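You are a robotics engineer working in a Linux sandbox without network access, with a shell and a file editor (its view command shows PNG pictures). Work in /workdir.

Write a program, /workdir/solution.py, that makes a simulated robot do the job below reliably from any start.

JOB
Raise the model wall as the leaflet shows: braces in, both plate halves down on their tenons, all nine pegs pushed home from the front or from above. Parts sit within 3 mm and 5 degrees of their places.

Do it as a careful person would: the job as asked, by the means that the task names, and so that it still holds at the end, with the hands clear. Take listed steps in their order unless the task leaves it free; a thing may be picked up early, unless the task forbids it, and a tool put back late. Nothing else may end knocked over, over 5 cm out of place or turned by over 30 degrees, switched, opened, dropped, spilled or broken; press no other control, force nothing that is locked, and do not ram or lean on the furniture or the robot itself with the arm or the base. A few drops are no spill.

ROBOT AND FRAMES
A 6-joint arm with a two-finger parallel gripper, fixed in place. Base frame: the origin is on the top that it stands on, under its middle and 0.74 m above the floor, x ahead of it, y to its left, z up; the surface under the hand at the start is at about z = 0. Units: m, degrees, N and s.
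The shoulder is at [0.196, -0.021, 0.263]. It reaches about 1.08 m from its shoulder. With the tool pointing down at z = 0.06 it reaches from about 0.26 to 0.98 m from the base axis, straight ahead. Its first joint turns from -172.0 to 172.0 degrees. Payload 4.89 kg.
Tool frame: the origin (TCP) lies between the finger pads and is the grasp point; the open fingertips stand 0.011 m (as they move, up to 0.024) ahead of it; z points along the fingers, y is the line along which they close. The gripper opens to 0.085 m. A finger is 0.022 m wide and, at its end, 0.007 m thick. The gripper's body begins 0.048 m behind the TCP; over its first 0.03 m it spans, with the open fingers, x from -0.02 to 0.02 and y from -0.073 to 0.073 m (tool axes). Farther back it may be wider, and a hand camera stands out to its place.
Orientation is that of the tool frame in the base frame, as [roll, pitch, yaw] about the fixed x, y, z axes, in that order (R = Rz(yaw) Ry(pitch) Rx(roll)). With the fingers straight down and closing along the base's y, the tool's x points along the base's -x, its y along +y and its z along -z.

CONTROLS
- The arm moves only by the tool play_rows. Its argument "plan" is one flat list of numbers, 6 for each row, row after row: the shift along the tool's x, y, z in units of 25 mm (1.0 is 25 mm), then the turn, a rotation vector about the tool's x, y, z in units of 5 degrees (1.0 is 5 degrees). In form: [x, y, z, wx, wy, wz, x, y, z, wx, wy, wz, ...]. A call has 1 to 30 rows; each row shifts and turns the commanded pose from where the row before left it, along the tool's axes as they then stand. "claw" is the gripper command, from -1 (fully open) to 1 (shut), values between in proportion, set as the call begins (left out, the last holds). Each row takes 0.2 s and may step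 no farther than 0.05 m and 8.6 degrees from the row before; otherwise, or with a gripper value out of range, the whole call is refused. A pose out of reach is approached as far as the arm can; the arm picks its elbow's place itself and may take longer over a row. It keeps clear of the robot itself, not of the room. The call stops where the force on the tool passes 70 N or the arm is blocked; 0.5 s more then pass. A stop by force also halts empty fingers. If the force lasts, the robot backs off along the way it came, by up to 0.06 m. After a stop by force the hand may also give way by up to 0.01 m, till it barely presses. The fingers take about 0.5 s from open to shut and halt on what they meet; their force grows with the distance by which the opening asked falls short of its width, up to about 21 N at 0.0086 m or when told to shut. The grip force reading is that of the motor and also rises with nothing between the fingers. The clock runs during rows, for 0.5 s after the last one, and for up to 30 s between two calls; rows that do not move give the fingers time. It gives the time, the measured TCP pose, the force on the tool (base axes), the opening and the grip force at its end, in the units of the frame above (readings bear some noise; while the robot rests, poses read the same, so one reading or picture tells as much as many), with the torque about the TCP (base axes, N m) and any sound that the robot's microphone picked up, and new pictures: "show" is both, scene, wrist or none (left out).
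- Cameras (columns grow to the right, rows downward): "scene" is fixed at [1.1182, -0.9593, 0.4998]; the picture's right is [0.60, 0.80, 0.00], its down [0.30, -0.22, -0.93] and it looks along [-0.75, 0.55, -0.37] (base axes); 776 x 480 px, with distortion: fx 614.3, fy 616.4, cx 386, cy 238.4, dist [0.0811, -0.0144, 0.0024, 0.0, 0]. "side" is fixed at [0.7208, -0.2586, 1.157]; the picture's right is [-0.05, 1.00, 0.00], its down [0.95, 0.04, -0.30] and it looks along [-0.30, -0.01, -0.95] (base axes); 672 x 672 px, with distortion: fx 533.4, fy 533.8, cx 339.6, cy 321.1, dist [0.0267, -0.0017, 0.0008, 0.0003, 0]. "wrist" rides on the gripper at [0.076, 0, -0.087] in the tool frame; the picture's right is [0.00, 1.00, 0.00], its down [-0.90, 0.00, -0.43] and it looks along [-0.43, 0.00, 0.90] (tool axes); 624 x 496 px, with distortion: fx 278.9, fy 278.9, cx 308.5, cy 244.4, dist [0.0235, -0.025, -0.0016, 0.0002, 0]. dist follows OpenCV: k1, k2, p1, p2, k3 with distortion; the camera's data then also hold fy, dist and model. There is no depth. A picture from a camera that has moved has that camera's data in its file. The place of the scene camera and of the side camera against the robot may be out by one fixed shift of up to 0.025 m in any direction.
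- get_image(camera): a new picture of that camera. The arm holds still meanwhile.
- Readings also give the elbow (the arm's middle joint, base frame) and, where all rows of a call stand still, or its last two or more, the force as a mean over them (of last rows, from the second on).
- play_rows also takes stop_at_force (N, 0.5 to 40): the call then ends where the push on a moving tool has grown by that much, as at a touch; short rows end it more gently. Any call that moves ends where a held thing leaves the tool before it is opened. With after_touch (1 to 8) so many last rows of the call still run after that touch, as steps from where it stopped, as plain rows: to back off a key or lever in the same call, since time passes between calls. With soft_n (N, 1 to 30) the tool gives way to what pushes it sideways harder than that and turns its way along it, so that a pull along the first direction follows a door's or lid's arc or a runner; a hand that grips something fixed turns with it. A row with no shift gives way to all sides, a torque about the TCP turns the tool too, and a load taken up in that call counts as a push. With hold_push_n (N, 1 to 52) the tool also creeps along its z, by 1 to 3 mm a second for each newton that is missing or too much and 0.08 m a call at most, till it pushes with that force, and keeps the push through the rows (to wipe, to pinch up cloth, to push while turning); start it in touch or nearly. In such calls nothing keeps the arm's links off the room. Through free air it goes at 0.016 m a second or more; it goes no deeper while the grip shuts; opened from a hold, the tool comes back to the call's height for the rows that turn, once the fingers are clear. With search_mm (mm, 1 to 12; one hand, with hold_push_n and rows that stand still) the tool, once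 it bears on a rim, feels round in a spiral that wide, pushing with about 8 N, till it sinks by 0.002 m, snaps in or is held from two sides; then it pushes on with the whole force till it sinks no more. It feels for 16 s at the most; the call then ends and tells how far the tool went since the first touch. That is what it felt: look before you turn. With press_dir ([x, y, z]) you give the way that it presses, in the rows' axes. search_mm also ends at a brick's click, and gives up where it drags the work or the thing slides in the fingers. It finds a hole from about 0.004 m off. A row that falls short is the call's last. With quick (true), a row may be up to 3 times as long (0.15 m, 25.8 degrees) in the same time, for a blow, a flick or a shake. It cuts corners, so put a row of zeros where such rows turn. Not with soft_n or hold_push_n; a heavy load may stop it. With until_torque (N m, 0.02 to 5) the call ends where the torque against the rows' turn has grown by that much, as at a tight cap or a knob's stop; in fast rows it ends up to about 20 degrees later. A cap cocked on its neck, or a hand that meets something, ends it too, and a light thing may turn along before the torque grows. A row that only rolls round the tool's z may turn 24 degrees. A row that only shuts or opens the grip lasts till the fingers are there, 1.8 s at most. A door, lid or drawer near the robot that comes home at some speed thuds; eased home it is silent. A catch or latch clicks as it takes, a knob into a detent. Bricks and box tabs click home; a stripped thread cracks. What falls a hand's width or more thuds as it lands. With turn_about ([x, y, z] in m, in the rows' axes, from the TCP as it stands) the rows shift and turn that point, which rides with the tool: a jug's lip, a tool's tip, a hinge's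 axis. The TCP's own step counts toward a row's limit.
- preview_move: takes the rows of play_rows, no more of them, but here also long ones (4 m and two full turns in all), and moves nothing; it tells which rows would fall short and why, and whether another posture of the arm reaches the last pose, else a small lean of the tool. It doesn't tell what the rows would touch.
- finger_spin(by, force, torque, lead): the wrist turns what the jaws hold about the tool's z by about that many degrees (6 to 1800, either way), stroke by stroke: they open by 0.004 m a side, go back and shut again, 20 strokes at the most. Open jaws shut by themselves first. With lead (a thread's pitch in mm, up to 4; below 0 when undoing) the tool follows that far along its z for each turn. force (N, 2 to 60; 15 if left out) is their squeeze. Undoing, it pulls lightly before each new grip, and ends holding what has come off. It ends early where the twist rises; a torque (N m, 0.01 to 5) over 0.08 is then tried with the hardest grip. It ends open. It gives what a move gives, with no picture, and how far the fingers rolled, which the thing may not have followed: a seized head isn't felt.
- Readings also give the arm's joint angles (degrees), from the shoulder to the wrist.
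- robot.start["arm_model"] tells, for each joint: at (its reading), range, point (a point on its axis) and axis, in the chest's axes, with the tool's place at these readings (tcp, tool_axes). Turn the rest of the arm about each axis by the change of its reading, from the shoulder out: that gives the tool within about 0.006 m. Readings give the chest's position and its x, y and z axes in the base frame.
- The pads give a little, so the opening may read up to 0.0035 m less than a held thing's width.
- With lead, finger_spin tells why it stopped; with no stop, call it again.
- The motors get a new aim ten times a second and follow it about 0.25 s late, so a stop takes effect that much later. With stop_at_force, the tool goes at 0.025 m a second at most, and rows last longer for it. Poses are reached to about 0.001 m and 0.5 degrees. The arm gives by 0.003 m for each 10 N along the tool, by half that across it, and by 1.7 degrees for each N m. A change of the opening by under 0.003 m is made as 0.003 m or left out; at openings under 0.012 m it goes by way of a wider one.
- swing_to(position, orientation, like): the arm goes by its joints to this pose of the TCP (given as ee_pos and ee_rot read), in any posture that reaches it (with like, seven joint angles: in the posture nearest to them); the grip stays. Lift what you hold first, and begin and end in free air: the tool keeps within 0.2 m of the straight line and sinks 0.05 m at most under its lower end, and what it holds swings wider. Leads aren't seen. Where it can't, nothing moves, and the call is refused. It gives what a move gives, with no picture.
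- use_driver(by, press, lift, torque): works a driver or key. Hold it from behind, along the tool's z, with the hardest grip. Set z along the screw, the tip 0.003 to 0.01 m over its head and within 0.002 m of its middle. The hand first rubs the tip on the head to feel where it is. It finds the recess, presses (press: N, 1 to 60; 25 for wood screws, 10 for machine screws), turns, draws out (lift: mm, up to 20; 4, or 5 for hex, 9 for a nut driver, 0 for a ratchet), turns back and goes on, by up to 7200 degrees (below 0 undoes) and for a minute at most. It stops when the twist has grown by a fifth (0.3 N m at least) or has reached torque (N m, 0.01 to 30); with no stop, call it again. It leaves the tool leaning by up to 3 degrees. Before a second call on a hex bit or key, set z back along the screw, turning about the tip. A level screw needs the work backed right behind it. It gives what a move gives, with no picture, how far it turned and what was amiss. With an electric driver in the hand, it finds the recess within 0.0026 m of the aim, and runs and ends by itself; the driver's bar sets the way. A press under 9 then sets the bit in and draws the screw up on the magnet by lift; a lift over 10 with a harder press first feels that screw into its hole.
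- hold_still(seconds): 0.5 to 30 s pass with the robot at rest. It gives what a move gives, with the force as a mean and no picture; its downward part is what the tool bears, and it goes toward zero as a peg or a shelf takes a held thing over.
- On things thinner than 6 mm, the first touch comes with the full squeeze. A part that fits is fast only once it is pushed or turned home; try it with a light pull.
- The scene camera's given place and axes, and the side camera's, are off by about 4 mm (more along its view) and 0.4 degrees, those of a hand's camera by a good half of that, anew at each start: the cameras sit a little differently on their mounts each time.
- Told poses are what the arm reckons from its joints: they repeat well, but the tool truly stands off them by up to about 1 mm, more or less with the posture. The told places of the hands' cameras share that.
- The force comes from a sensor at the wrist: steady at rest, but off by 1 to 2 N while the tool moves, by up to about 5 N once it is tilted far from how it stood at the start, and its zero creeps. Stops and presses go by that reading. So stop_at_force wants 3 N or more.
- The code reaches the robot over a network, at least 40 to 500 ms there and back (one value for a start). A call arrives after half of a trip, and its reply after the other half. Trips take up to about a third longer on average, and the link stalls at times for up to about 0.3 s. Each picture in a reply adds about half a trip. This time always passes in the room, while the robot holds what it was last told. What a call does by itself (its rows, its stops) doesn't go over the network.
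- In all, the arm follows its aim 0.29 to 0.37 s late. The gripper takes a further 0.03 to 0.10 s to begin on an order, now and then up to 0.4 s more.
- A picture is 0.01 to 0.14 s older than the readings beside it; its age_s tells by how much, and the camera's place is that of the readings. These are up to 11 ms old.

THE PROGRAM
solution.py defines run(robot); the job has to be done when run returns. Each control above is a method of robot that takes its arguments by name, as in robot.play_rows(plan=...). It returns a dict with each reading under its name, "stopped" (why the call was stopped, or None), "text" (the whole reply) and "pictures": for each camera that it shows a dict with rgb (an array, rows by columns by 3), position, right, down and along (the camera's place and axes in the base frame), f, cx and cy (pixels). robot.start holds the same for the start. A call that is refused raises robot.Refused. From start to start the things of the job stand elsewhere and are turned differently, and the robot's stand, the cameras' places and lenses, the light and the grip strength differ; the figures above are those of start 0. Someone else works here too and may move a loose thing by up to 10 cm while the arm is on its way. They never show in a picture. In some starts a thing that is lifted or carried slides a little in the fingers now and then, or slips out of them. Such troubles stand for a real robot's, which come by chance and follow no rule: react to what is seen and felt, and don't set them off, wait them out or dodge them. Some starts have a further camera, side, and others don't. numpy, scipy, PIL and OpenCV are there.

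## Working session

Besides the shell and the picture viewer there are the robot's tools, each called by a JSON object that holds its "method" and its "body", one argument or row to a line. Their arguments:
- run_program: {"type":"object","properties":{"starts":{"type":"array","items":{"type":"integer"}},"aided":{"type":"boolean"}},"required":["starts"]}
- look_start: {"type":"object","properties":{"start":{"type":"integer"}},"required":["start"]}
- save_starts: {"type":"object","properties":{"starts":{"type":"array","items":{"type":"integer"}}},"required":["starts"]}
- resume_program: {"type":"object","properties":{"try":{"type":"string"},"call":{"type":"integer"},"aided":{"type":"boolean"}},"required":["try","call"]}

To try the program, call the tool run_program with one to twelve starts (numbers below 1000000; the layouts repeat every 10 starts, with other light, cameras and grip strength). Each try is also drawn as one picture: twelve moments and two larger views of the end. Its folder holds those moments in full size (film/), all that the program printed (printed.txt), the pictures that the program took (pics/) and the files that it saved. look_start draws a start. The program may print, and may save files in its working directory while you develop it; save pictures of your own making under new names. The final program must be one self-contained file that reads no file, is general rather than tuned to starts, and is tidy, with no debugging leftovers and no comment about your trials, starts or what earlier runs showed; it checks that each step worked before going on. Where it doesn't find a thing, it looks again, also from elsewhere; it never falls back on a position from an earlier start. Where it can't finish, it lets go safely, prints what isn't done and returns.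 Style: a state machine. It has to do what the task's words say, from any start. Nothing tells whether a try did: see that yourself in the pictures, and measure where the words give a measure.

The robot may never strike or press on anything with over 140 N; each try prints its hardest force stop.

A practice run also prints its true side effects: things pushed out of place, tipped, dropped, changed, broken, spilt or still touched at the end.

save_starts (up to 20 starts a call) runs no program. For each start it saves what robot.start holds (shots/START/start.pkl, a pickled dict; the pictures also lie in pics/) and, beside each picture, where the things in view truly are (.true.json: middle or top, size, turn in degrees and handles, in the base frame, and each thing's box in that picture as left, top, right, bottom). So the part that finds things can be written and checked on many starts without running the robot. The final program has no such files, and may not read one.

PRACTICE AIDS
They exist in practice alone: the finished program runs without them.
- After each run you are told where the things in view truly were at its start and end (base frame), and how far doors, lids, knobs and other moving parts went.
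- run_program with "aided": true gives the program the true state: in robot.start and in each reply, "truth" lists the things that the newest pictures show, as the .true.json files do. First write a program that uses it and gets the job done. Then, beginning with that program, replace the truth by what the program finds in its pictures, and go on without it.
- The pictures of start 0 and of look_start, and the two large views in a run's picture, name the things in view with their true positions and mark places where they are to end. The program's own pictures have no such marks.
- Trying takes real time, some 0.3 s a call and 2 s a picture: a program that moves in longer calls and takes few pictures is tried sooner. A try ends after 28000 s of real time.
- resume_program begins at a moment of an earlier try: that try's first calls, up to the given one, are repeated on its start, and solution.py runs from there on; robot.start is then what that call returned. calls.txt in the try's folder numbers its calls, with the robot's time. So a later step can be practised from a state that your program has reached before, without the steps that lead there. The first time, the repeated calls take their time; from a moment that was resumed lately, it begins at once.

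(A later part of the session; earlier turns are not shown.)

```bash
cd /workdir; cat src/60_room.py src/70_arm.py src/50_kinematics.py
```

```text
# ---------------------------------------------------------------- clearances and routes

STAND = Shape([box(-130, 160, -280, 120, 0, 105), box(-140, -40, -230, -130, 105, 1200)], step=8 * MM)
# All the room behind the wall's left half that the leaning leaflet may take up (the wall's frame).
LEAFLET = Shape([[box(-580, 10, 125, 450, 0, 0)[0], box(-580, 10, 270, 450, 0, 290)[1]]], step=8 * MM)
BENCH = (-0.6, 0.6, -0.3, 0.3)  # From left to right and from front to back, in the wall's frame.


def bench_margin(points):
    """How far within the bench's edges these points of the wall's frame stay."""
    return min((points[..., :2] - BENCH[::2]).min(), (BENCH[1::2] - points[..., :2]).min())


def gripper_shape(opening, cache={}):
    key = round(opening / (0.5 * MM))
    if key not in cache:
        hulls = [hull_planes(np.reshape(s, (-1, 3)) * MM) for s in hand_solids(opening) + FITTINGS]
        cache[key] = hand_points(opening), hulls
    return cache[key]


def lowest_of_hand(tool, opening):
    return apply(tool, gripper_shape(opening)[0])[:, 2].min()


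def capsule(a, b, radius):
    count = 2 + int(np.linalg.norm(b - a) / 0.03)
    return np.column_stack([np.linspace(a, b, count), np.full(count, radius)])


def spacing(a, b):
    """The least distance from points or spheres to spheres."""
    return (np.linalg.norm(a[:, None, :3] - b[:, :3], axis=2) - a[:, 3:].sum(1, keepdims=True) - b[:, 3]).min()


class Room:
    """All that is known to stand about, and the ways through it."""

    FAR = 0.04
    DETOUR = np.array([15, 15, 15, 30, 30, 40]) * DEG
    LEVEL = -3 * MM  # The arm may reckon the bench's top to be this low.

    def __init__(self, kinematics):
        self.kinematics = kinematics
        self.things, self.held = [], None
        self.fixtures = [Thing(STAND, pose())]

    def links(self, q):
        """Rows of spheres: the column, the upper arm, the elbow, the forearm, the wrist's two links and the flange."""
        normal, elbow, first, wrist, tool = self.kinematics.frames(q)
        base, z = self.kinematics.base, tool[:3, 2]
        second, stub = first + self.kinematics.offset * normal, first + 0.032 * unit(first - elbow)
        return [capsule(base - 0.12 * EZ, base + 0.02 * EZ, 0.09), capsule(base + 0.138 * normal, elbow + 0.138 * normal, 0.084),
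                capsule(elbow + 0.02 * normal, elbow + 0.15 * normal, 0.07), capsule(elbow + 0.007 * normal, stub + 0.007 * normal, 0.053),
                capsule(first - 0.015 * normal, second, 0.054), capsule(second - 0.1 * (wrist - second), wrist, 0.054),
                capsule(wrist - 0.02 * z, wrist + 0.08 * z, 0.05)]

    def own_room(self, links, hand):
        """How far the arm is from where it refuses to come any nearer to itself."""
        column, upper_arm, _, forearm, wrist, _, flange = links
        return min(spacing(hand, np.vstack([column, upper_arm, forearm])), spacing(wrist, column), spacing(flange, forearm),
                   self.gap(wrist[:, :3], self.fixtures[:1], wrist[:, 3] + 3 * MM)) - 8 * MM

    def load_room(self, tool, load):
        """How far a held part stays from the arm."""
        links = self.links(self.kinematics.solve(tool))
        return spacing(apply(load.at(tool), load.shape.outline[::3]), np.vstack(links[:6]))

    def gap(self, points, others, radii=0.0):
        """The least distance from points (or spheres) to the other things, up to FAR."""
        least = self.FAR
        radii = np.broadcast_to(radii, len(points))
        for other in others:
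            local = apply(inverse(other.pose), points)
            outside = np.linalg.norm(np.maximum(np.abs(local - other.shape.centre) - other.shape.half, 0), axis=1)
            near = outside - radii < least
            if near.any():
                least = min(least, (other.shape.distance(local[near]) - radii[near]).min())
        return least

    def hand_gap(self, tool, opening, others):
        points, hulls = gripper_shape(opening)
        points = apply(tool, points)
        others = [o for o in others if np.linalg.norm(o.centre - tool[:3, 3]) < o.shape.radius + 0.22]
        least = min(self.gap(points, others), points[:, 2].min() - self.LEVEL)
        if others and least < 0.02:
            local = apply(inverse(tool), np.vstack([apply(o.pose, o.shape.outline) for o in others]))
            local = local[(np.abs(local[:, :2]).max(1) < 0.11) & (local[:, 2] < 0.045)]
            for hull in hulls if len(local) else ():
                least = min(least, max((local @ hull[:, :3].T + hull[:, 3]).max(1).min(), least - 0.005))
        return least

    def load_gap(self, tool, load, others):
        T = load.at(tool)
        points = apply(T, load.shape.outline)
        others = [o for o in others if np.linalg.norm(o.centre - apply(T, load.shape.centre)) < o.shape.radius + load.shape.radius + self.FAR]
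        least = min(self.gap(points, others), points[:, 2].min() - self.LEVEL)
        if others:
            least = min(least, self.gap(np.vstack([apply(o.pose, o.shape.outline) for o in others]), [Thing(load.shape, T)]))
        return least

    def clearance(self, tool, opening, load=None, ignore=(), passing=False):
        """How near the arm, the hand and its load come to anything; far below zero if out of reach.

        The shoulder hardly strays from its course, so in passing a little room counts for more there.
        """
        q = self.kinematics.solve(tool)
        if q is None or self.kinematics.slack(q) < 1:
            return -1.0
        others = [t for t in self.things + self.fixtures if not t.held and t not in ignore]
        links = self.links(q)
        shoulder, moving = np.split(np.vstack(links[1:]), [3])
        least = min(self.gap(shoulder[:, :3], others, shoulder[:, 3]) * (6 if passing else 1),
                    self.gap(moving[:, :3], others, moving[:, 3]), (moving[:, 2] - moving[:, 3]).min(),
                    3 * self.own_room(links, apply(tool, gripper_shape(opening)[0][::6])), self.hand_gap(tool, opening, others))
        if load:
            least = min(least, self.load_gap(tool, load, others), self.load_room(tool, load))
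        return least

    def sweep(self, a, b):
        """The tool's poses from after one posture up to another, with the joints turning evenly."""
        count = 1
        while True:
            poses = [self.kinematics.tool(a + s * (b - a)) for s in np.linspace(0, 1, count + 1)]
            steps = np.array([apart(P, Q) for P, Q in zip(poses, poses[1:])]).max(0) / (0.04, 7.8)
            if steps.max() <= 1:
                return poses[1:]
            count = max(count + 1, int(count * steps.max()))

    def routes(self, A, B, opening, margin, wanted):
        """Clear ways from A to B: out along the fingers and up, across by the joints, and in again. Detours come last."""
        known, ways, rng = {}, [], np.random.default_rng(0)

        def clearance(T):
            key = np.round(T, 4).tobytes()
            if key not in known:
                known[key] = self.clearance(T, opening, self.held, passing=True)
            return known[key]

        def clear(poses, ends):
            """Near its ends a way may be as tight as these are."""
            return all(clearance(T) >= min([margin] + [clearance(E) - 0.002 + 0.1 * apart(T, E)[0] for E in ends])
                       for T in poses[len(poses) // 2:] + poses[:len(poses) // 2])

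        def legs(end):
            for back, up, aside in itertools.product((0, 0.06, 0.13), (0, 0.05, 0.11, 0.19, 0.28), (0 * EX, EX, EY, -EX, -EY)):
                behind = end @ shift(z=-back)
                poses = [end] + (line(end, behind, 0.02) if back else [])
                poses += line(behind, moved(behind, up * (EZ + 0.3 * aside)), 0.03) if up else []
                q = self.kinematics.solve(poses[-1])
                if q is not None and (up or not aside.any()):
                    yield back + up + 0.5 * aside.any(), poses, q

        def opens(leg):
            if id(leg) not in known:
                known[id(leg)] = clear(leg, leg[:1])
            return known[id(leg)]

        def open_ways():
            for (_, out, a), (_, back_in, b) in sorted(itertools.product(legs(A), legs(B)), key=lambda way: way[0][0] + way[1][0]):
                if opens(out) and opens(back_in):
                    ways.append((out, a, back_in, b))
                    yield ways[-1], 0

        def detours():
            for _ in range(300 if ways else 0):
                yield ways[rng.integers(len(ways))], rng.normal(size=6) * self.DETOUR

        for (out, a, back_in, b), aside in itertools.chain(itertools.islice(open_ways(), 250), detours()) if clearance(B) > 0 else ():
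            via = (a + b) / 2 + aside
            if self.kinematics.slack(via) > 1 and clear([self.kinematics.tool(via)], [A, B]):
                across = self.sweep(a, via) + self.sweep(via, b)
                between = [pose((P[:3, 3] + Q[:3, 3]) / 2, Q[:3, :3]) for P, Q in zip(across, across[1:])]
                if wanted(across) and clear(across, [A, B]) and clear(between, [A, B]):
                    yield out[1:] + across[:-1] + back_in[::-1]

# ---------------------------------------------------------------- the arm

class Trouble(Exception):
    """A step didn't go as planned."""


class Slipped(Trouble):
    """What the hand held has left it."""


class Amiss(Trouble):
    """What has been built doesn't look as it should."""


class Arm:
    """Moves the tool through poses, and keeps what the robot last told."""

    def __init__(self, robot):
        self.robot = robot
        self.kinematics = Kinematics(robot.start)
        self.read(robot.start)
        self.aim = self.tool
        self.camera = HandCamera(inverse(self.tool) @ camera_pose(robot.start["pictures"]["wrist"]))

    def read(self, reply):
        self.reply = reply
        self.tool = pose(reply["ee_pos"], Rotation.from_euler("xyz", reply["ee_rot"], degrees=True).as_matrix())
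        self.force, self.moment = np.array(reply["ft_force"]), np.array(reply["moment"])
        self.opening = reply["grip_width"]

    def rows(self, poses):
        steps = [inverse(A) @ B for A, B in zip([self.aim] + poses, poses)]
        return [float(v) for step in steps for v in np.append(step[:3, 3] / 0.025, rotvec(step) / DEG / 5)]

    def can_follow(self, poses):
        """Asks the robot whether it would get through these poses."""
        some = poses[::-1][::1 + (len(poses) - 1) // 30][::-1]
        try:
            return not self.robot.preview_move(plan=self.rows(some)).get("would fall short")
        except self.robot.Refused:
            return False

    def play(self, poses, rest=0, **options):
        """Runs through the poses; returns why the robot stopped short, if it did."""
        poses = list(poses)
        poses += [poses[-1] if poses else self.aim] * rest
        for first in range(0, len(poses), 30):
            chunk, last = poses[first:first + 30], first + 30 >= len(poses)
            self.read(self.robot.play_rows(plan=self.rows(chunk), **{k: v for k, v in options.items() if last or k != "show"}))
            stopped = self.reply["stopped"] or next((words for words in ("out of reach", "leant on something") if words in self.reply["text"]), None)
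            if stopped:
                self.aim = self.tool if "now the measured one" in stopped else self.nearest([self.aim] + chunk)
                if "left the tool" in stopped:
                    raise Slipped("the part slipped out of the fingers")
                return stopped
            self.aim = chunk[-1]
        return None

    def nearest(self, poses):
        """The pose on a path that the tool has got to."""
        fine = [T for A, B in zip(poses, poses[1:]) for T in [A] + line(A, B, 0.3 * MM, 0.2)]
        best = min(fine, key=lambda T: np.dot(apart(T, self.tool), (1, 0.002)))
        return best if np.dot(apart(best, self.tool), (1, 0.002)) < 0.01 else self.tool

    def grip(self, opening):
        """Sets the fingers to an opening; 0 is the hardest grip."""
        claw = np.interp(opening, (0, 7.9 * MM, 47.2 * MM, 71.9 * MM, FULL_OPENING), (1, 0.8, -0.1, -0.7, -1))
        self.play([], rest=6, claw=float(claw))

    def picture(self):
        return View(self.robot.get_image(camera="wrist")["pictures"]["wrist"], self.camera, self.tool, self.opening)

    def move(self, poses, **options):
        """A move through free air that ends at rest. The commanded pose drifts, so it is taken anew from the readings."""
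        way = [self.aim, *poses]
        stopped = self.play(poses, rest=2, **options)
        if stopped:
            reached = np.argmin([apart(T, self.tool)[0] for T in way])
            self.play(path([self.aim] + way[max(reached - 2, 0):reached][::-1], 0.01), rest=1)
            raise Trouble(stopped)
        self.aim = pose((self.aim[:3, 3] + self.tool[:3, 3]) / 2, self.aim[:3, :3] @ spin(0.3 * rotvec(inverse(self.aim) @ self.tool)))

    def look(self, poses=()):
        """Ends such a move with a picture of the hand's camera."""
        self.move(poses, show="wrist")
        return View(self.reply["pictures"]["wrist"], self.camera, self.tool, self.opening)

    def settle(self, goal, points, way):
        """Brings points that ride with the tool to where the goal has them, closely in all but the given direction."""
        for allowed in (0.45, 0.5, 0.6, 0.8, np.inf):
            self.move(line(self.aim, goal, 0.012, 4))
            misses = np.cross(apply(self.tool, points) - apply(goal, points), way)
            if np.linalg.norm(misses, axis=1).max() < allowed * MM and apart(self.tool, goal)[1] < allowed:
                break
            # The arm ignores very small steps, so it comes again from farther off.
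            self.play([moved(self.aim, -2 * MM * way) @ turn(EX, 0.5)], rest=1)

    def feed(self, way, distance, force, course=None):
        """Advances step by step till the tool has gone the distance or pushes with this force.

        It goes straight, unless a course gives the pose for each distance along the way.
        """
        start, origin, free = self.aim, self.tool[:3, 3], self.force
        ahead = 0.0
        while ahead < distance + force * 0.4 * MM + 2 * MM:
            left = distance - (self.tool[:3, 3] - origin) @ way
            if left < 0.5 * MM or (free - self.force) @ way > force or np.linalg.norm(self.force - free) > force + 15:
                break
            ahead += np.clip(left, 1 * MM, 2.5 * MM)
            if self.play([course(ahead) if course else moved(start, ahead * way)], rest=1):
                break

# ---------------------------------------------------------------- the arm's kinematics

class Kinematics:
    """The six-joint arm with its elbow up, built from the model that the robot tells."""

    def __init__(self, start):
        model = start["arm_model"]
        used = [k for k, (low, high) in enumerate(model["range"]) if high > low]
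        self.used = used
        self.limits = np.array(model["range"], float)[used] * DEG
        q = np.array(model["at"], float)[used] * DEG
        point = np.array(model["point"], float)[used] + start["chest position"]
        normal = np.array([-np.sin(q[0]), np.cos(q[0]), 0])
        tool_z = np.array(model["tool_axes"], float)[2]
        tcp = np.array(model["tcp"]) + start["chest position"]

        def length(a, b):
            return np.linalg.norm(np.cross(b - a, normal))

        self.base = point[0]
        self.upper_arm, self.forearm = length(point[1], point[2]), length(point[2], point[3])
        self.hand = (tcp - point[4]) @ tool_z
        wrist = tcp - self.hand * tool_z
        self.wrist_link, self.offset = length(point[3], wrist), (wrist - self.base) @ normal

    def joints(self, reading):
        return np.array(reading["joint angles"], float)[self.used] * DEG

    def frames(self, q):
        """The shoulder's axis, the elbow, the first wrist joint, the wrist's centre and the tool's pose."""
        radial = np.array([np.cos(q[0]), np.sin(q[0]), 0])
        normal = np.array([-radial[1], radial[0], 0])
        elbow = self.base + self.upper_arm * (np.sin(q[1]) * radial + np.cos(q[1]) * EZ)
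        first = elbow + self.forearm * (np.sin(q[1] + q[2]) * radial + np.cos(q[1] + q[2]) * EZ)
        pitch = q[1] + q[2] - q[3]
        link = np.cos(pitch) * radial - np.sin(pitch) * EZ
        down = -np.sin(pitch) * radial - np.cos(pitch) * EZ
        wrist = first + self.offset * normal + self.wrist_link * link
        z = np.sin(q[4]) * down + np.cos(q[4]) * normal
        side = np.sin(q[4]) * normal - np.cos(q[4]) * down
        x = -np.cos(q[5]) * link + np.sin(q[5]) * side
        y = np.cos(q[5]) * side + np.sin(q[5]) * link
        return normal, elbow, first, wrist, pose(wrist + self.hand * z, np.column_stack([x, y, z]))

    def tool(self, q):
        return self.frames(q)[-1]

    def solve(self, T):
        """The joint angles for a pose of the tool, or None."""
        x, y, z = T[:3, :3].T
        wrist = T[:3, 3] - self.hand * z - self.base
        distance = np.hypot(wrist[0], wrist[1])
        if distance < self.offset + 0.03:
            return None
        q0 = np.arctan2(wrist[1], wrist[0]) - np.arcsin(self.offset / distance)
        radial = np.array([np.cos(q0), np.sin(q0), 0])
        q4 = np.arccos(np.clip(z[1] * radial[0] - z[0] * radial[1], -1, 1))
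        pitch = np.arctan2(-z @ radial, -z[2])
        link = np.cos(pitch) * radial - np.sin(pitch) * EZ
        first = wrist - self.wrist_link * link
        out, up = first @ radial, first[2]
        cosine = (out ** 2 + up ** 2 - self.upper_arm ** 2 - self.forearm ** 2) / (2 * self.upper_arm * self.forearm)
        if abs(cosine) > 1:
            return None
        q2 = np.arccos(cosine)
        q1 = np.arctan2(out, up) - np.arctan2(self.forearm * np.sin(q2), self.upper_arm + self.forearm * cosine)
        return np.array([q0, q1, q2, q1 + q2 - pitch, q4, np.arctan2(y @ link, -x @ link)])

    def slack(self, q):
        """Degrees left to the nearest joint limit, stretched elbow or straight wrist."""
        return min((q - self.limits[:, 0]).min(), (self.limits[:, 1] - q).min(),
                   q[2] - 16 * DEG, q[4] - 14 * DEG, 166 * DEG - q[4]) / DEG
```

```bash
cd /workdir; cat src/80_bench.py src/30_hand.py
```

```text
# ---------------------------------------------------------------- looking about and getting about

KIT = {BLOCK: 1, POST: 3, BRACE: 4, LOWER: 1, UPPER: 1, PEG: 9}
# How far a part can sit off the wall's own pose, about the points that lead it in (mm, degrees).
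PLAY = {POST: (0.4, 0.4, 0.4, 0.8, 0.8, 0.3), BRACE: (0.7, 0.7, 0.7, 1.5, 1.5, 1.5), PEG: (0.4, 0.4, 0.4, 1, 1, 1),
        LOWER: (1, 1, 1, 0.6, 0.4, 0.4), UPPER: (1, 1, 1, 0.6, 0.4, 0.4)}


class Bench:
    """The arm in the room: it travels, looks, and keeps the room's things up to date."""

    def __init__(self, robot):
        self.arm = Arm(robot)
        self.room = Room(self.arm.kinematics)
        self.sill = self.wall = None
        self.built = {}  # Each thing in the wall, and its pose in the wall's frame.
        self.stocked = []  # The pegs that stand in their block.

    # ---- getting about

    def route(self, goal):
        """A clear route; a load stays over the bench, and off the wall, if it can."""
        arm, load = self.arm, self.room.held

        def margins(tools):
            points = np.array([apply(inverse(self.wall) @ tool, load.centre) for tool in tools])
            return np.array([bench_margin(points), SILL.distance(points * (1, 1, 0)).min()])

        def keeping(count):
            return lambda tools: not load or (margins(tools) > np.minimum(0.08, margins([arm.aim, goal]) - 0.02))[:count].all()

        for room, kept in [(0.02, 2), (0.02, 1), (0.008, 1), (0.012, 0)] if load else [(0.02, 0), (0.008, 0)]:
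            for route in itertools.islice(self.room.routes(arm.aim, goal, arm.opening, room, keeping(kept)), 8):
                if arm.can_follow(route):
                    return route
        return None

    def travel(self, goal):
        """Goes to the goal by a clear route and takes a picture there."""
        poses = self.route(goal)
        if poses is None:
            raise Trouble("no clear route")
        return self.arm.look(poses)

    def viewpoints(self, target, distance, sight, heading):
        """Poses of the tool that show the target, with their cost.

        The camera should look along sight, with its picture's bottom towards heading (None: any way).
        """
        kinematics = self.arm.kinematics
        here = kinematics.joints(self.arm.reply)
        outward = unit((target - kinematics.base) * (1, 1, 0))
        upright = axes(sight, (outward if heading is None else heading) - 0.3 * EZ)
        leans = [(0, 0)] + [(size, way) for size in (12, 25, 40) for way in range(0, 360, 60)]
        for (size, way), roll, farther in itertools.product(leans, (0, 20, -20, 45, -45, 90, -90, 135, -135), (1, 1.25, 1.7)):
            frame = pose(target, upright) @ turn(leaning(EX, EY, way), size) @ turn(EZ, roll - 90)
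            tool = frame @ shift(z=-distance * farther) @ turn(EX, -14) @ inverse(self.arm.camera.mount)
            q = kinematics.solve(tool)
            if q is not None and kinematics.slack(q) > 8:
                yield size / 12 + abs(roll) / (200 if heading is None else 25) + 8 * (farther - 1) + np.abs(q - here).max(), tool

    def view(self, target, distance, sight=-EZ, heading=None):
        """A picture of the target from the best place that the arm can get to."""
        options = sorted(self.viewpoints(target, distance, unit(sight), heading), key=lambda option: option[0])
        clear = (tool for _, tool in options if self.room.clearance(tool, self.arm.opening, self.room.held) > 0.025)
        for tool in itertools.islice(clear, 6):
            poses = self.route(tool)
            if poses is not None:
                return self.arm.look(poses)
        raise Trouble("no place to look from")

    def wall_views(self, *requests):
        """Such pictures, with target, distance, sight and heading in the wall's frame; those that can't be had are left out."""
        wall, views = self.sill.pose, []
        for point, distance, sight, heading in requests:
            with contextlib.suppress(Trouble):
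                views.append(self.view(apply(wall, np.array(point)), distance, wall[:3, :3] @ sight,
                                       None if heading is None else wall[:3, :3] @ heading))
        return views

    def place_views(self, place, aside=0.0):
        """A picture across the way in, which shows how deep a part sits."""
        sight = 0.45 * EY - EZ if place.way[1] else EY - 0.45 * EZ
        return self.wall_views((apply(place.seat, place.shape.centre), 0.2, sight + aside * EX, -EY))

    def sweep(self):
        return self.wall_views(*[((x, -0.05, 0), 0.48, -EZ, -EY) for x in (0.4, 0.12, -0.16, -0.44)])

    # ---- what stands and lies about

    def find_sill(self, distance):
        arm, base = self.arm, self.arm.kinematics.base
        arm.play(line(arm.aim, moved(arm.aim, max(0.0, 0.42 - arm.aim[2, 3]) * EZ), 0.04), claw=-1.0)
        for bearing in (-20, 20, -55, 55, 0, -85, 90):
            target = base * (1, 1, 0) + 0.4 * leaning(EX, EY, bearing)
            view = self.view(target, distance, heading=unit(target - base))
            found = Finder([view], [], pose(target), (-0.45, 0.45, -0.45, 0.45), 5 * MM).find(SILL)
            if found and view.sees(apply(found[0].pose, SILL.outline), ()).mean() > 0.8:
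                self.sill = found[0]
                self.room.things = [self.sill]
                self.room.fixtures[1:] = [Thing(LEAFLET, self.sill.pose)]
                return
        raise Trouble("the sill is nowhere to be seen")

    def calibrate(self):
        """Finds where the camera truly sits, from views of the sill from all sides."""
        stations = [(-0.12, EX * 0.6, -EX), (-0.1, EY * 0.7, -EY), (-0.08, -EX * 0.6, EX), (0.0, -EY * 0.3, -EY), (0.1, EY * 0.5, -EX)]
        views = self.wall_views(*[((x, 0, 0.04), 0.26, slant - EZ, heading) for x, slant, heading in stations])
        told = self.arm.camera.mount
        if len(views) < 3 or calibrate(self.sill, views).support < 0.6:
            self.arm.camera.mount = told
            raise Trouble("the sill doesn't look as it should")
        return views

    def survey(self, distance):
        """Finds the sill from this distance, calibrates the camera and finds the loose parts."""
        self.find_sill(distance)
        near, far = self.calibrate(), self.sweep()
        self.built = {self.sill: pose()}
        finder = Finder(far, self.room.things, self.sill.pose, BENCH)
        for shape in (BLOCK, POST, BRACE, LOWER, UPPER):
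            found = finder.find(shape, KIT[shape])
            finder.pass_over(found)
            self.room.things += found
        guesses = [Guess([thing], pose(thing.centre), (2, 2, 1.5, 0.3, 0.3, 1)) for thing in self.room.things]
        refine(guesses, near + far, self.room.things, farthest=0.7, play=0.3 * MM, free_mount=True)
        self.wall = self.sill.pose
        self.stock_pegs(far, 0.0)

    def loose(self, shape=None):
        return [t for t in self.room.things if t not in self.built and not t.held and shape in (None, t.shape)]

    def missing(self):
        """A shape for each thing of the kit that isn't accounted for."""
        return [shape for shape in KIT for _ in range(KIT[shape] - sum(thing.shape is shape for thing in self.room.things))]

    def forget(self, thing):
        for gone in [thing] + (self.stocked if thing.shape is BLOCK else []):
            self.room.things.remove(gone)
            self.built.pop(gone, None)
        self.stocked = [peg for peg in self.stocked if peg in self.room.things]
        if self.room.held is thing:
            self.room.held = None

    def standing(self, peg, views):
        """How clearly the views show a peg in its hole of the block."""
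        return self.fit([Thing(PEG, peg.pose)], views, peg.pose, (0.5, 0.5, 0.5, 0.5, 0.5, 0.5), farthest=0.7).support

    def free_holes(self):
        """The poses that a peg would have in the block's empty holes."""
        holes = itertools.product((-BLOCK_PITCH, 0, BLOCK_PITCH), (-BLOCK_PITCH, 0, BLOCK_PITCH), [BLOCK_TOP])
        poses = [block.pose @ pose(np.array(hole) * MM) for hole in holes for block in self.loose(BLOCK)]
        return [T for T in poses if not any(overlap(Thing(PEG, T), peg, 0.0) for peg in self.loose(PEG))]

    def stock_pegs(self, views, least):
        """Puts the missing pegs down to those holes of the block where they show best, if they show this clearly."""
        shown = {peg: self.standing(peg, views) for peg in (Thing(PEG, hole) for hole in self.free_holes())}
        found = [peg for peg in sorted(shown, key=shown.get, reverse=True)[:self.missing().count(PEG)] if shown[peg] >= least]
        self.stocked += found
        self.room.things += found

    def review(self, views):
        """Brings the larger loose things that these views show up to date, and forgets those that are gone."""
        for thing in self.loose():
            others = [other for other in self.room.things if other is not thing]
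            showing = [view for view in views if view.sees(apply(thing.pose, thing.shape.outline), others).mean() > 0.6]
            if showing and thing.shape is not PEG and not self.still_there(thing, [max(showing, key=lambda view: view.worth(thing))], 0.7):
                self.forget(thing)

    def finder(self, views, shape, point, reach):
        """A finder for the bench around a point of the wall's frame."""
        extent = np.clip(np.repeat(point[:2], 2) + reach * np.array([-1, 1, -1, 1]), np.repeat(BENCH[::2], 2), np.repeat(BENCH[1::2], 2))
        return (PegFinder if shape is PEG else Finder)(views, self.room.things, self.wall, extent)

    def look_into(self, hint):
        """Looks closely at what may be a missing thing, and takes it up if it is."""
        point, shape = apply(inverse(self.wall), hint.centre), hint.shape
        sights = (-EZ, 0.3 * EX - 0.2 * np.sign(point[1]) * EY - EZ)
        views = self.wall_views(*[(point, max(0.22, 2.2 * shape.radius), sight, None) for sight in sights])
        found = self.finder(views, shape, point, 2 * shape.radius + 0.03).find(shape, fallen=True) if views else []
        for thing in found:
            thing.pose = flat(thing) if shape is PEG and thing.centre[2] < 10 * MM else thing.pose
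        self.room.things += found
        if found and shape is BLOCK:
            self.stock_pegs(views, 0.4)

    def lookouts(self, spot, bearing):
        """Views for a search, each lot with the middle and the reach of its patch. With a bearing, all the bench is seen from near by."""
        if spot is not None:
            spot = np.clip(apply(inverse(self.wall), spot), (BENCH[0], BENCH[2], 0), (BENCH[1], BENCH[3], 0))
            yield self.wall_views((spot, 0.4, -EZ, None)), spot, 0.3
        for block in self.loose(BLOCK) if PEG in self.missing() else ():
            point = apply(inverse(self.wall), block.centre)
            yield self.wall_views(*[(point, 0.25, slant * EX - EZ, None) for slant in (0.3, -0.3)]), point, 0.16
        if self.missing():
            yield self.sweep(), np.zeros(3), 1.0
        patches = [np.array([x, y, 0]) for y in (-0.13, 0.13) for x in np.linspace(-0.48, 0.48, 6)] if bearing is not None else []
        for point in sorted(patches, key=lambda point: 0 if spot is None else np.linalg.norm(point - spot)):
            if self.missing():
                yield self.wall_views((point, 0.3, 0.25 * leaning(EX, EY, bearing) - 2.5 * point[1] * EY - EZ, None)), point, 0.25

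    def search(self, spot, bearing):
        """Looks for what is missing: around the spot, at the block, and over the whole bench."""
        for views, point, reach in self.lookouts(spot, bearing):
            self.review(views)
            if views and PEG in self.missing():
                self.stock_pegs(views, 0.6)
            for shape in KIT:
                if views and shape in self.missing():
                    for hint in self.finder(views, shape, point, reach).find(shape, 3, fallen=True, least=0.45):
                        if shape in self.missing():
                            self.look_into(hint)

    # ---- measuring

    def fit(self, things, views, frame, spread, farthest=0.35):
        if not views:
            raise Trouble("no place to look from")
        guess = Guess(things, frame, spread)
        scan(guess, views, self.room.things, farthest + 0.1)
        refine([guess], views, self.room.things, farthest)
        return guess

    def still_there(self, thing, views, farthest=0.35):
        """Measures a loose thing anew; false if the views don't show it near its known pose."""
        together = self.loose(BLOCK) + self.stocked if thing.shape is BLOCK else [thing]
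        guess = self.fit(together, views, pose(thing.centre), (2.5, 2.5, 1.5, 0.2, 0.2, min(4, 0.15 / thing.shape.radius)), farthest)
        there = guess.support >= (0.45 if thing.shape is PEG else 0.6)
        if not there:
            guess.set(np.zeros(6))
        return there

    def fit_load(self, view):
        """Measures how the held part sits between the pads, where it may have slid or swung."""
        load, pads = self.room.held, shift(z=fingertip(view.opening) - 10 * MM)
        support, found = 0.0, load.pose
        for play in (1.5, 4, 9):
            guess = self.fit([load], [view], pads, (play, 0.5, play, 0.5, play, 0.5))
            if guess.support > support + 0.07 and guess.samples > 36:
                support, found = guess.support, load.pose
            guess.set(np.zeros(6))
            if support > 0.75:
                break
        if support < 0.55:
            raise Trouble("the part doesn't sit in the fingers as it should")
        load.pose = found

    def fit_wall(self, views, place):
        """Places all that is built as the arm now reckons it near this place."""
        for thing, seat in self.built.items():
            thing.pose = self.wall @ seat
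        standing = [thing for thing in self.built if thing is not place.part]
        if self.fit(standing, views, self.wall @ pose(place.tips.mean(0)), (1.5, 2, 1.5, 0.15, 0.15, 0.15)).support < 0.4:
            raise Amiss("the wall doesn't look as it should")

    def fit_seated(self, place, views, travel=0.0):
        """Measures a part in its place, where its depth is in doubt by about this travel (mm); tells how clearly it shows."""
        spread = np.array(PLAY[place.shape], float) + travel * np.append(np.abs(place.way), [0, 0, 0])
        return self.fit([place.part], views, self.sill.pose @ pose(place.tips.mean(0)), spread).support

    def fit_hosts(self, views, place):
        for host in place.hosts:
            if self.fit_seated(host, views) < 0.45:
                raise Amiss(f"{host.name} doesn't show where it belongs")

    def fit_joint(self, views, place):
        """Measures the wall and then, unless there are several, the part that takes this place's part."""
        self.fit_wall(views, place)
        if len(place.hosts) == 1:
            self.fit_hosts(views, place)

    def remember(self, part):
        self.built[part] = inverse(self.sill.pose) @ part.pose

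    def seat(self, place):
        """The pose of a place's seat as its hosts now stand."""
        back = inverse(self.sill.pose)
        points = place.tips + 18 * MM * EZ * (len(place.hosts) > 1)
        offsets = np.array([apply(back @ host.part.pose @ inverse(host.seat), point) - point
                            for host, point in zip(place.hosts, points)] or [np.zeros(3)])
        if len(offsets) == 1:
            return self.sill.pose @ pose(offsets[0]) @ place.seat
        slope, offset = np.polyfit(points[:, 0], offsets[:, 1], 1)
        middle = (offsets[:, 0].min() + offsets[:, 0].max()) / 2
        return self.sill.pose @ shift(middle, offset) @ turn(EZ, slope / DEG) @ place.seat

# ---------------------------------------------------------------- the hand's shape (tool frame)

FULL_OPENING = 85 * MM
FITTINGS = [box(58, 98, -16, 16, -122, -80), box(-62, -30, -18, 18, -130, -82)]


def fingertip(opening):
    """How far the fingertips stand ahead of the TCP."""
    return np.sqrt((57.15 * MM) ** 2 - (opening / 2 - 5 * MM) ** 2) - 32.4 * MM


def hand_solids(opening):
    """Convex pieces (mm) that enclose the gripper; the two pads come first."""
    w, tip = opening / 2 / MM, fingertip(opening) / MM
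    elbow_y, elbow_z = w + 25.5, tip - 90

    def section(half_x, y0, y1, z):
        return [(-half_x, y0, z), (half_x, y0, z), (half_x, y1, z), (-half_x, y1, z)]

    finger = [[section(11, w, w + 6.5, tip), section(11, w, w + 6.5, tip - 37.5)],
              [section(7, w + 6.5, w + 12, tip - 6), section(8, w + 6.5, w + 14, tip - 40)],
              [section(13, w + 2, w + 14, tip - 38), section(13, w + 1.5, w + 14.5, tip - 46),
               section(18, 6, 20, -77)],
              [section(13, w + 8, w + 31, tip - 39), section(14, w + 8, w + 32, tip - 50),
               section(14, 25, max(elbow_y + 3, 63), min(elbow_z, -76)), section(14, 25, max(elbow_y, 50), -98)]]
    solids = [[[(x, s * y, z) for x, y, z in part] for part in solid] for solid in finger for s in (-1, 1)]
    solids.append([section(18, -32, 32, -54), section(37, -38, 38, -92), section(38, -38, 38, -150)])
    return solids


def hand_points(opening):
    """Points all over the gripper and its camera."""
    points = []
    for k, solid in enumerate(np.array(s, float) * MM for s in hand_solids(opening) + FITTINGS):
        spacing = (6 if k < 4 else 12) * MM
        for near, far in zip(solid, solid[1:]):
            count = int(np.ceil(np.linalg.norm(far - near, axis=1).max() / spacing))
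            for section in np.linspace(near, far, count + 1):
                for a, b in zip(section, np.roll(section, 1, 0)):
                    points += list(np.linspace(a, b, int(np.ceil(np.linalg.norm(b - a) / (1.8 * spacing))), endpoint=False))
    return np.array(points)
```

```bash
cd /workdir; cat src/10_geometry.py src/20_shapes.py
```

```text
import collections
import contextlib
import itertools

import cv2
import numpy as np
from scipy.optimize import linprog
from scipy.spatial import ConvexHull
from scipy.spatial.transform import Rotation

MM = 0.001
DEG = np.pi / 180
EX, EY, EZ = np.eye(3)


# ---------------------------------------------------------------- poses

def unit(v):
    v = np.asarray(v, float)
    return v / (np.linalg.norm(v, axis=-1, keepdims=True) + 1e-12)


def pose(position=(0, 0, 0), rotation=None):
    T = np.eye(4)
    T[:3, 3] = position
    if rotation is not None:
        T[:3, :3] = rotation
    return T


def shift(x=0.0, y=0.0, z=0.0):
    return pose((x, y, z))


def spin(rotvec):
    return cv2.Rodrigues(np.asarray(rotvec, float).reshape(3, 1))[0]


def turn(axis, degrees):
    return pose(rotation=spin(np.asarray(axis) * degrees * DEG))


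def about(point, axis, degrees):
    """A turn about a line through a point."""
    return pose(point) @ turn(unit(axis), degrees) @ pose(-point)


def twist(x):
    return pose(x[:3], spin(x[3:]))


def rotvec(T):
    return Rotation.from_matrix(T[:3, :3]).as_rotvec()


def inverse(T):
    return np.linalg.inv(T)


def apply(T, points):
    return points @ T[:3, :3].T + T[:3, 3]


def moved(T, offset):
    return pose(T[:3, 3] + offset, T[:3, :3])


def axes(z, x):
    """The rotation with this z axis whose x axis is nearest to x."""
    z = unit(z)
    x = unit(x - z * (z @ x))
    return np.column_stack([x, np.cross(z, x), z])


def apart(A, B):
    """Distance (m) and angle (degrees) between two poses."""
    cosine = (np.trace(A[:3, :3].T @ B[:3, :3]) - 1) / 2
    return np.linalg.norm(A[:3, 3] - B[:3, 3]), np.arccos(np.clip(cosine, -1, 1)) / DEG


def line(A, B, step, angle=7.0):
    """Evenly spaced poses from after A up to B."""
    distance, degrees = apart(A, B)
    count = int(max(1, np.ceil(distance / step), np.ceil(degrees / angle)))
    rotation = rotvec(inverse(A) @ B)
    return [pose(A[:3, 3] + s * (B[:3, 3] - A[:3, 3]), A[:3, :3] @ spin(s * rotation))
            for s in np.arange(1, count + 1) / count]


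def path(stops, step):
    """Poses along straight lines from after the first stop through the others."""
    return [T for A, B in zip(stops, stops[1:]) for T in line(A, B, step)]


# ---------------------------------------------------------------- the kit's shapes
# The wall's frame: x to the right as seen from the front, y to the back, z up,
# with the origin on the bench under the middle post. Drawings are in mm.

def rectangle(centre, u, v):
    return [np.asarray(centre, float) + a * u + b * v for a, b in ((-1, -1), (1, -1), (1, 1), (-1, 1))]


def ring(centre, u, v, diameter, sides=12):
    angles = (np.arange(sides) + 0.5) * 2 * np.pi / sides
    radius = diameter / 2 / np.cos(np.pi / sides)
    return [np.asarray(centre, float) + radius * (np.cos(a) * u + np.sin(a) * v) for a in angles]


def box(x0, x1, y0, y1, z0, z1):
    return [[(x0, y0, z), (x1, y0, z), (x1, y1, z), (x0, y1, z)] for z in (z0, z1)]


def tenon(root, along, u, v, length, width, thickness, chamfer):
    sections = ((0, 0), (length - chamfer, 0), (length, chamfer))
    return [rectangle(root + s * along, (width / 2 - less) * u, (thickness / 2 - less) * v) for s, less in sections]


def hull_planes(points):
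    planes = ConvexHull(points).equations
    return planes[np.unique(np.round(planes, 5) + 0.0, axis=0, return_index=True)[1]]


class Shape:
    """Convex solids, each a stack of sections, and the rims of the holes in their faces.

    It keeps sample points on the edges (to be matched with pictures) and on the faces.
    """

    BEVEL = 0.65 * MM

    def __init__(self, solids, rims=(), bevelled=0, rounded=False, step=2 * MM):
        solids = [np.array(s, float) * MM for s in solids]
        self.solids = [s.reshape(-1, 3) for s in solids]
        self.corners = np.vstack(self.solids)
        self.hulls = [hull_planes(corners) for corners in self.solids]
        self.centre = (self.corners.min(0) + self.corners.max(0)) / 2
        self.half = self.corners.max(0) - self.centre
        self.radius = np.linalg.norm(self.corners - self.centre, axis=1).max()
        edges = []
        for k, solid in enumerate(solids):
            pairs = [(a, b) for section in solid for a, b in zip(section, np.roll(section, 1, 0))]
            pairs += list(zip(solid[:-1].reshape(-1, 3), solid[1:].reshape(-1, 3)))
            for a, b in pairs:
                planes = self.hulls[k]
                n1, n2 = planes[np.argsort(-(planes[:, :3] @ (a + b) / 2 + planes[:, 3]))[:2], :3]
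                edges.append((a, b, n1, n2, self.BEVEL * (k < bevelled), False, rounded))
        for rim in rims:
            rim = np.array(rim, float) * MM
            for a, b in zip(rim, np.roll(rim, 1, 0)):
                inward = unit(rim.mean(0) - (a + b) / 2)
                edges.append((a, b, inward, inward, 0.0, True, False))
        self._sample_edges(edges, step)
        self.outline = np.vstack([self.corners, self.point[~self.rim][::4]])
        self.core = np.vstack([solid.mean(0) + s * (solid - solid.mean(0)) for solid in self.solids for s in (0, 0.3, 0.6)])

    def depth(self, points):
        """How far points lie outside the shape, at least (below zero inside)."""
        return np.min([(points @ h[:, :3].T + h[:, 3]).max(-1) for h in self.hulls], axis=0)

    def distance(self, points):
        """The same, but closer to the truth beyond edges and corners."""
        bounds = []
        for solid, hull in zip(self.solids, self.hulls):
            outside = np.linalg.norm(points - np.clip(points, solid.min(0), solid.max(0)), axis=1)
            bounds.append(np.maximum((points @ hull[:, :3].T + hull[:, 3]).max(-1), np.where(outside > 0, outside, -1)))
        return np.min(bounds, axis=0)

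    def _sample_edges(self, edges, step):
        rows = []
        for number, (a, b, *rest) in enumerate(edges):
            count = max(1, int(np.linalg.norm(b - a) / step))
            rows += [(a + (i + 0.5) / count * (b - a), unit(b - a), number * 100 + i // 12, *rest)
                     for i in range(count)]
        point, tangent, group, n1, n2, bevel, rim, smooth = map(np.array, zip(*rows))
        u = unit(np.cross(tangent, (0.31, 0.57, 0.76)))
        v = np.cross(tangent, u)
        filled = sum(self.depth(point + 0.2 * MM * (np.cos(a) * u + np.sin(a) * v)) < 1e-6
                     for a in np.arange(24) * np.pi / 12 + 0.0123)
        keep = rim | (filled < 11) | (smooth & (filled < 14))
        self.point, self.tangent, self.group = point[keep], tangent[keep], group[keep]
        self.n1, self.n2, self.bevel = n1[keep], n2[keep], bevel[keep]
        self.rim, self.smooth = rim[keep], (smooth & (((n1 * n2).sum(1) > 0.9) | (np.abs(tangent[:, 2]) > 0.9)))[keep]

    def hides(self, points, eye):
        """Which of the points can't be seen from the eye (all in the shape's frame)."""
        hidden = np.zeros(len(points), bool)
        sight = eye - points
        along = np.clip(((self.centre - points) * sight).sum(1) / (sight * sight).sum(1), 0, 1)
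        near = np.flatnonzero(np.linalg.norm(points + along[:, None] * sight - self.centre, axis=1) < self.radius)
        for hull in self.hulls if len(near) else ():
            height = points[near] @ hull[:, :3].T + hull[:, 3] + 0.03 * MM
            slope = sight[near] @ hull[:, :3].T
            crossing = -height / np.where(np.abs(slope) < 1e-12, 1e-12, slope)
            enter = np.where(slope <= -1e-12, crossing, 0).max(1)
            leave = np.where(slope > -1e-12, crossing, 1).min(1)
            hidden[near] |= np.maximum(enter, 0) < np.minimum(leave, 1)
        return hidden


POSTS_X = (-215, 0, 235)
SILL_TOP, POST_HEIGHT, PLATE_HEIGHT, HALF_DEPTH = 44, 144, 48, 22
POST_WIDTH, BRACE_RUN = 40, 60
PEG_HOLE_Z, LAP_PEG_X = 10.5, 34
LOWER_HOLES_X, UPPER_HOLES_X = (-215, -135, -80, 0), (80, 155, 235)
BLOCK_TOP, BLOCK_PITCH = 50, 40
PEG_HEAD, PEG_SHANK = 18, 44


def sill_shape():
    rims = [rectangle((x, 0, SILL_TOP), 15.3 * EX, 8.25 * EY) for x in POSTS_X]
    return Shape([box(-247, 267, -22, 22, 12, SILL_TOP), box(-265, 285, -50, 50, 0, 12)], rims, bevelled=2)


def post_shape():
    solids = [box(-20, 20, -22, 22, 0, POST_HEIGHT),
              tenon(0 * EZ, -EZ, EX, EY, 26, 30.1, 16.1, 1.5),
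              tenon(POST_HEIGHT * EZ, EZ, EX, EY, 21, 30.1, 12.1, 2)]
    rims = [rectangle((s * 20, 0, POST_HEIGHT - BRACE_RUN), 5.2 * EY, 12.05 * EZ) for s in (-1, 1)]
    rims += [ring((0, s * 6.05, POST_HEIGHT + PEG_HOLE_Z), EX, EZ, 7.6) for s in (-1, 1)]
    return Shape(solids, rims, bevelled=1)


def brace_shape():
    """x runs along the brace, y points to its long side and z goes through its holes."""
    half = BRACE_RUN / np.sqrt(2)
    solids = [[[(10.5 - half, -10.5, z), (half - 10.5, -10.5, z), (half + 10.5, 10.5, z), (-half - 10.5, 10.5, z)]
               for z in (-9, 9)]]
    rims = []
    for s in (-1, 1):
        root, along, across = s * half * EX, unit((s, -1, 0)), unit((s, 1, 0))
        solids.append(tenon(root, along, across, EZ, 18.8, 24.1, 10.1, 1.7))
        rims += [ring(root + 10.4 * along + z * EZ, EX, EY, 7.6) for z in (-5.05, 5.05)]
    return Shape(solids, rims, bevelled=1)


def side_holes(places):
    return [ring((x, s * HALF_DEPTH, PEG_HOLE_Z), EX, EZ, 7.1) for x in places for s in (-1, 1)]


def lower_plate_shape():
    rims = side_holes(LOWER_HOLES_X) + [rectangle((0, 0, 24), 15.3 * EX, 6.3 * EY)]
    rims += [ring((s * LAP_PEG_X, 0, 24), EX, EY, 7.5) for s in (-1, 1)]
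    return Shape([box(-247, -50.2, -22, 22, 0, 48), box(-50.2, 50, -22, 22, 0, 24)], rims, bevelled=1)


def upper_plate_shape():
    rims = side_holes(UPPER_HOLES_X) + [ring((s * LAP_PEG_X, 0, 48), EX, EY, 7.5) for s in (-1, 1)]
    return Shape([box(50.2, 267, -22, 22, 0, 48), box(-50, 50.2, -22, 22, 24, 48)], rims, bevelled=2)


def peg_shape():
    """z runs from the tip to the head; the origin is under the head."""
    head = [ring(z * EZ, EX, EY, width, 8) for z, width in ((0, 13), (PEG_HEAD - 1.1, 13), (PEG_HEAD - 0.5, 11.8))]
    shank = [ring(z * EZ, EX, EY, width, 24) for z, width in ((-PEG_SHANK, 2.2), (10 - PEG_SHANK, 6.6), (0, 6.6))]
    return Shape([head, shank], rounded=True, step=1 * MM)


SILL, POST, BRACE, PEG = sill_shape(), post_shape(), brace_shape(), peg_shape()
PLATES = LOWER, UPPER = lower_plate_shape(), upper_plate_shape()
BLOCK = Shape([box(-60, 60, -60, 60, 0, BLOCK_TOP)], bevelled=1)


class Thing:
    """A shape and its pose: in the base frame, or in the tool's frame while it is held."""

    def __init__(self, shape, T, held=False):
        self.shape, self.pose, self.held = shape, T, held

    def at(self, tool):
        return tool @ self.pose if self.held else self.pose

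    @property
    def centre(self):
        return apply(self.pose, self.shape.centre)

    @property
    def lowest(self):
        return apply(self.pose, self.shape.corners)[:, 2].min()

    def heights(self, points):
        """How high the thing's top is over these points of the bench; zero beside it."""
        top = np.zeros(len(points))
        for hull in self.shape.hulls:
            planes = hull @ inverse(self.pose)
            level = -(points[:, :2] @ planes[:, :2].T + planes[:, 3]) / np.where(np.abs(planes[:, 2]) < 1e-6, 1e-6, planes[:, 2])
            up = planes[:, 2] > -1e-6
            top = np.maximum(top, level[:, up].min(1) * (level[:, up].min(1) > level[:, ~up].max(1)))
        return top
```

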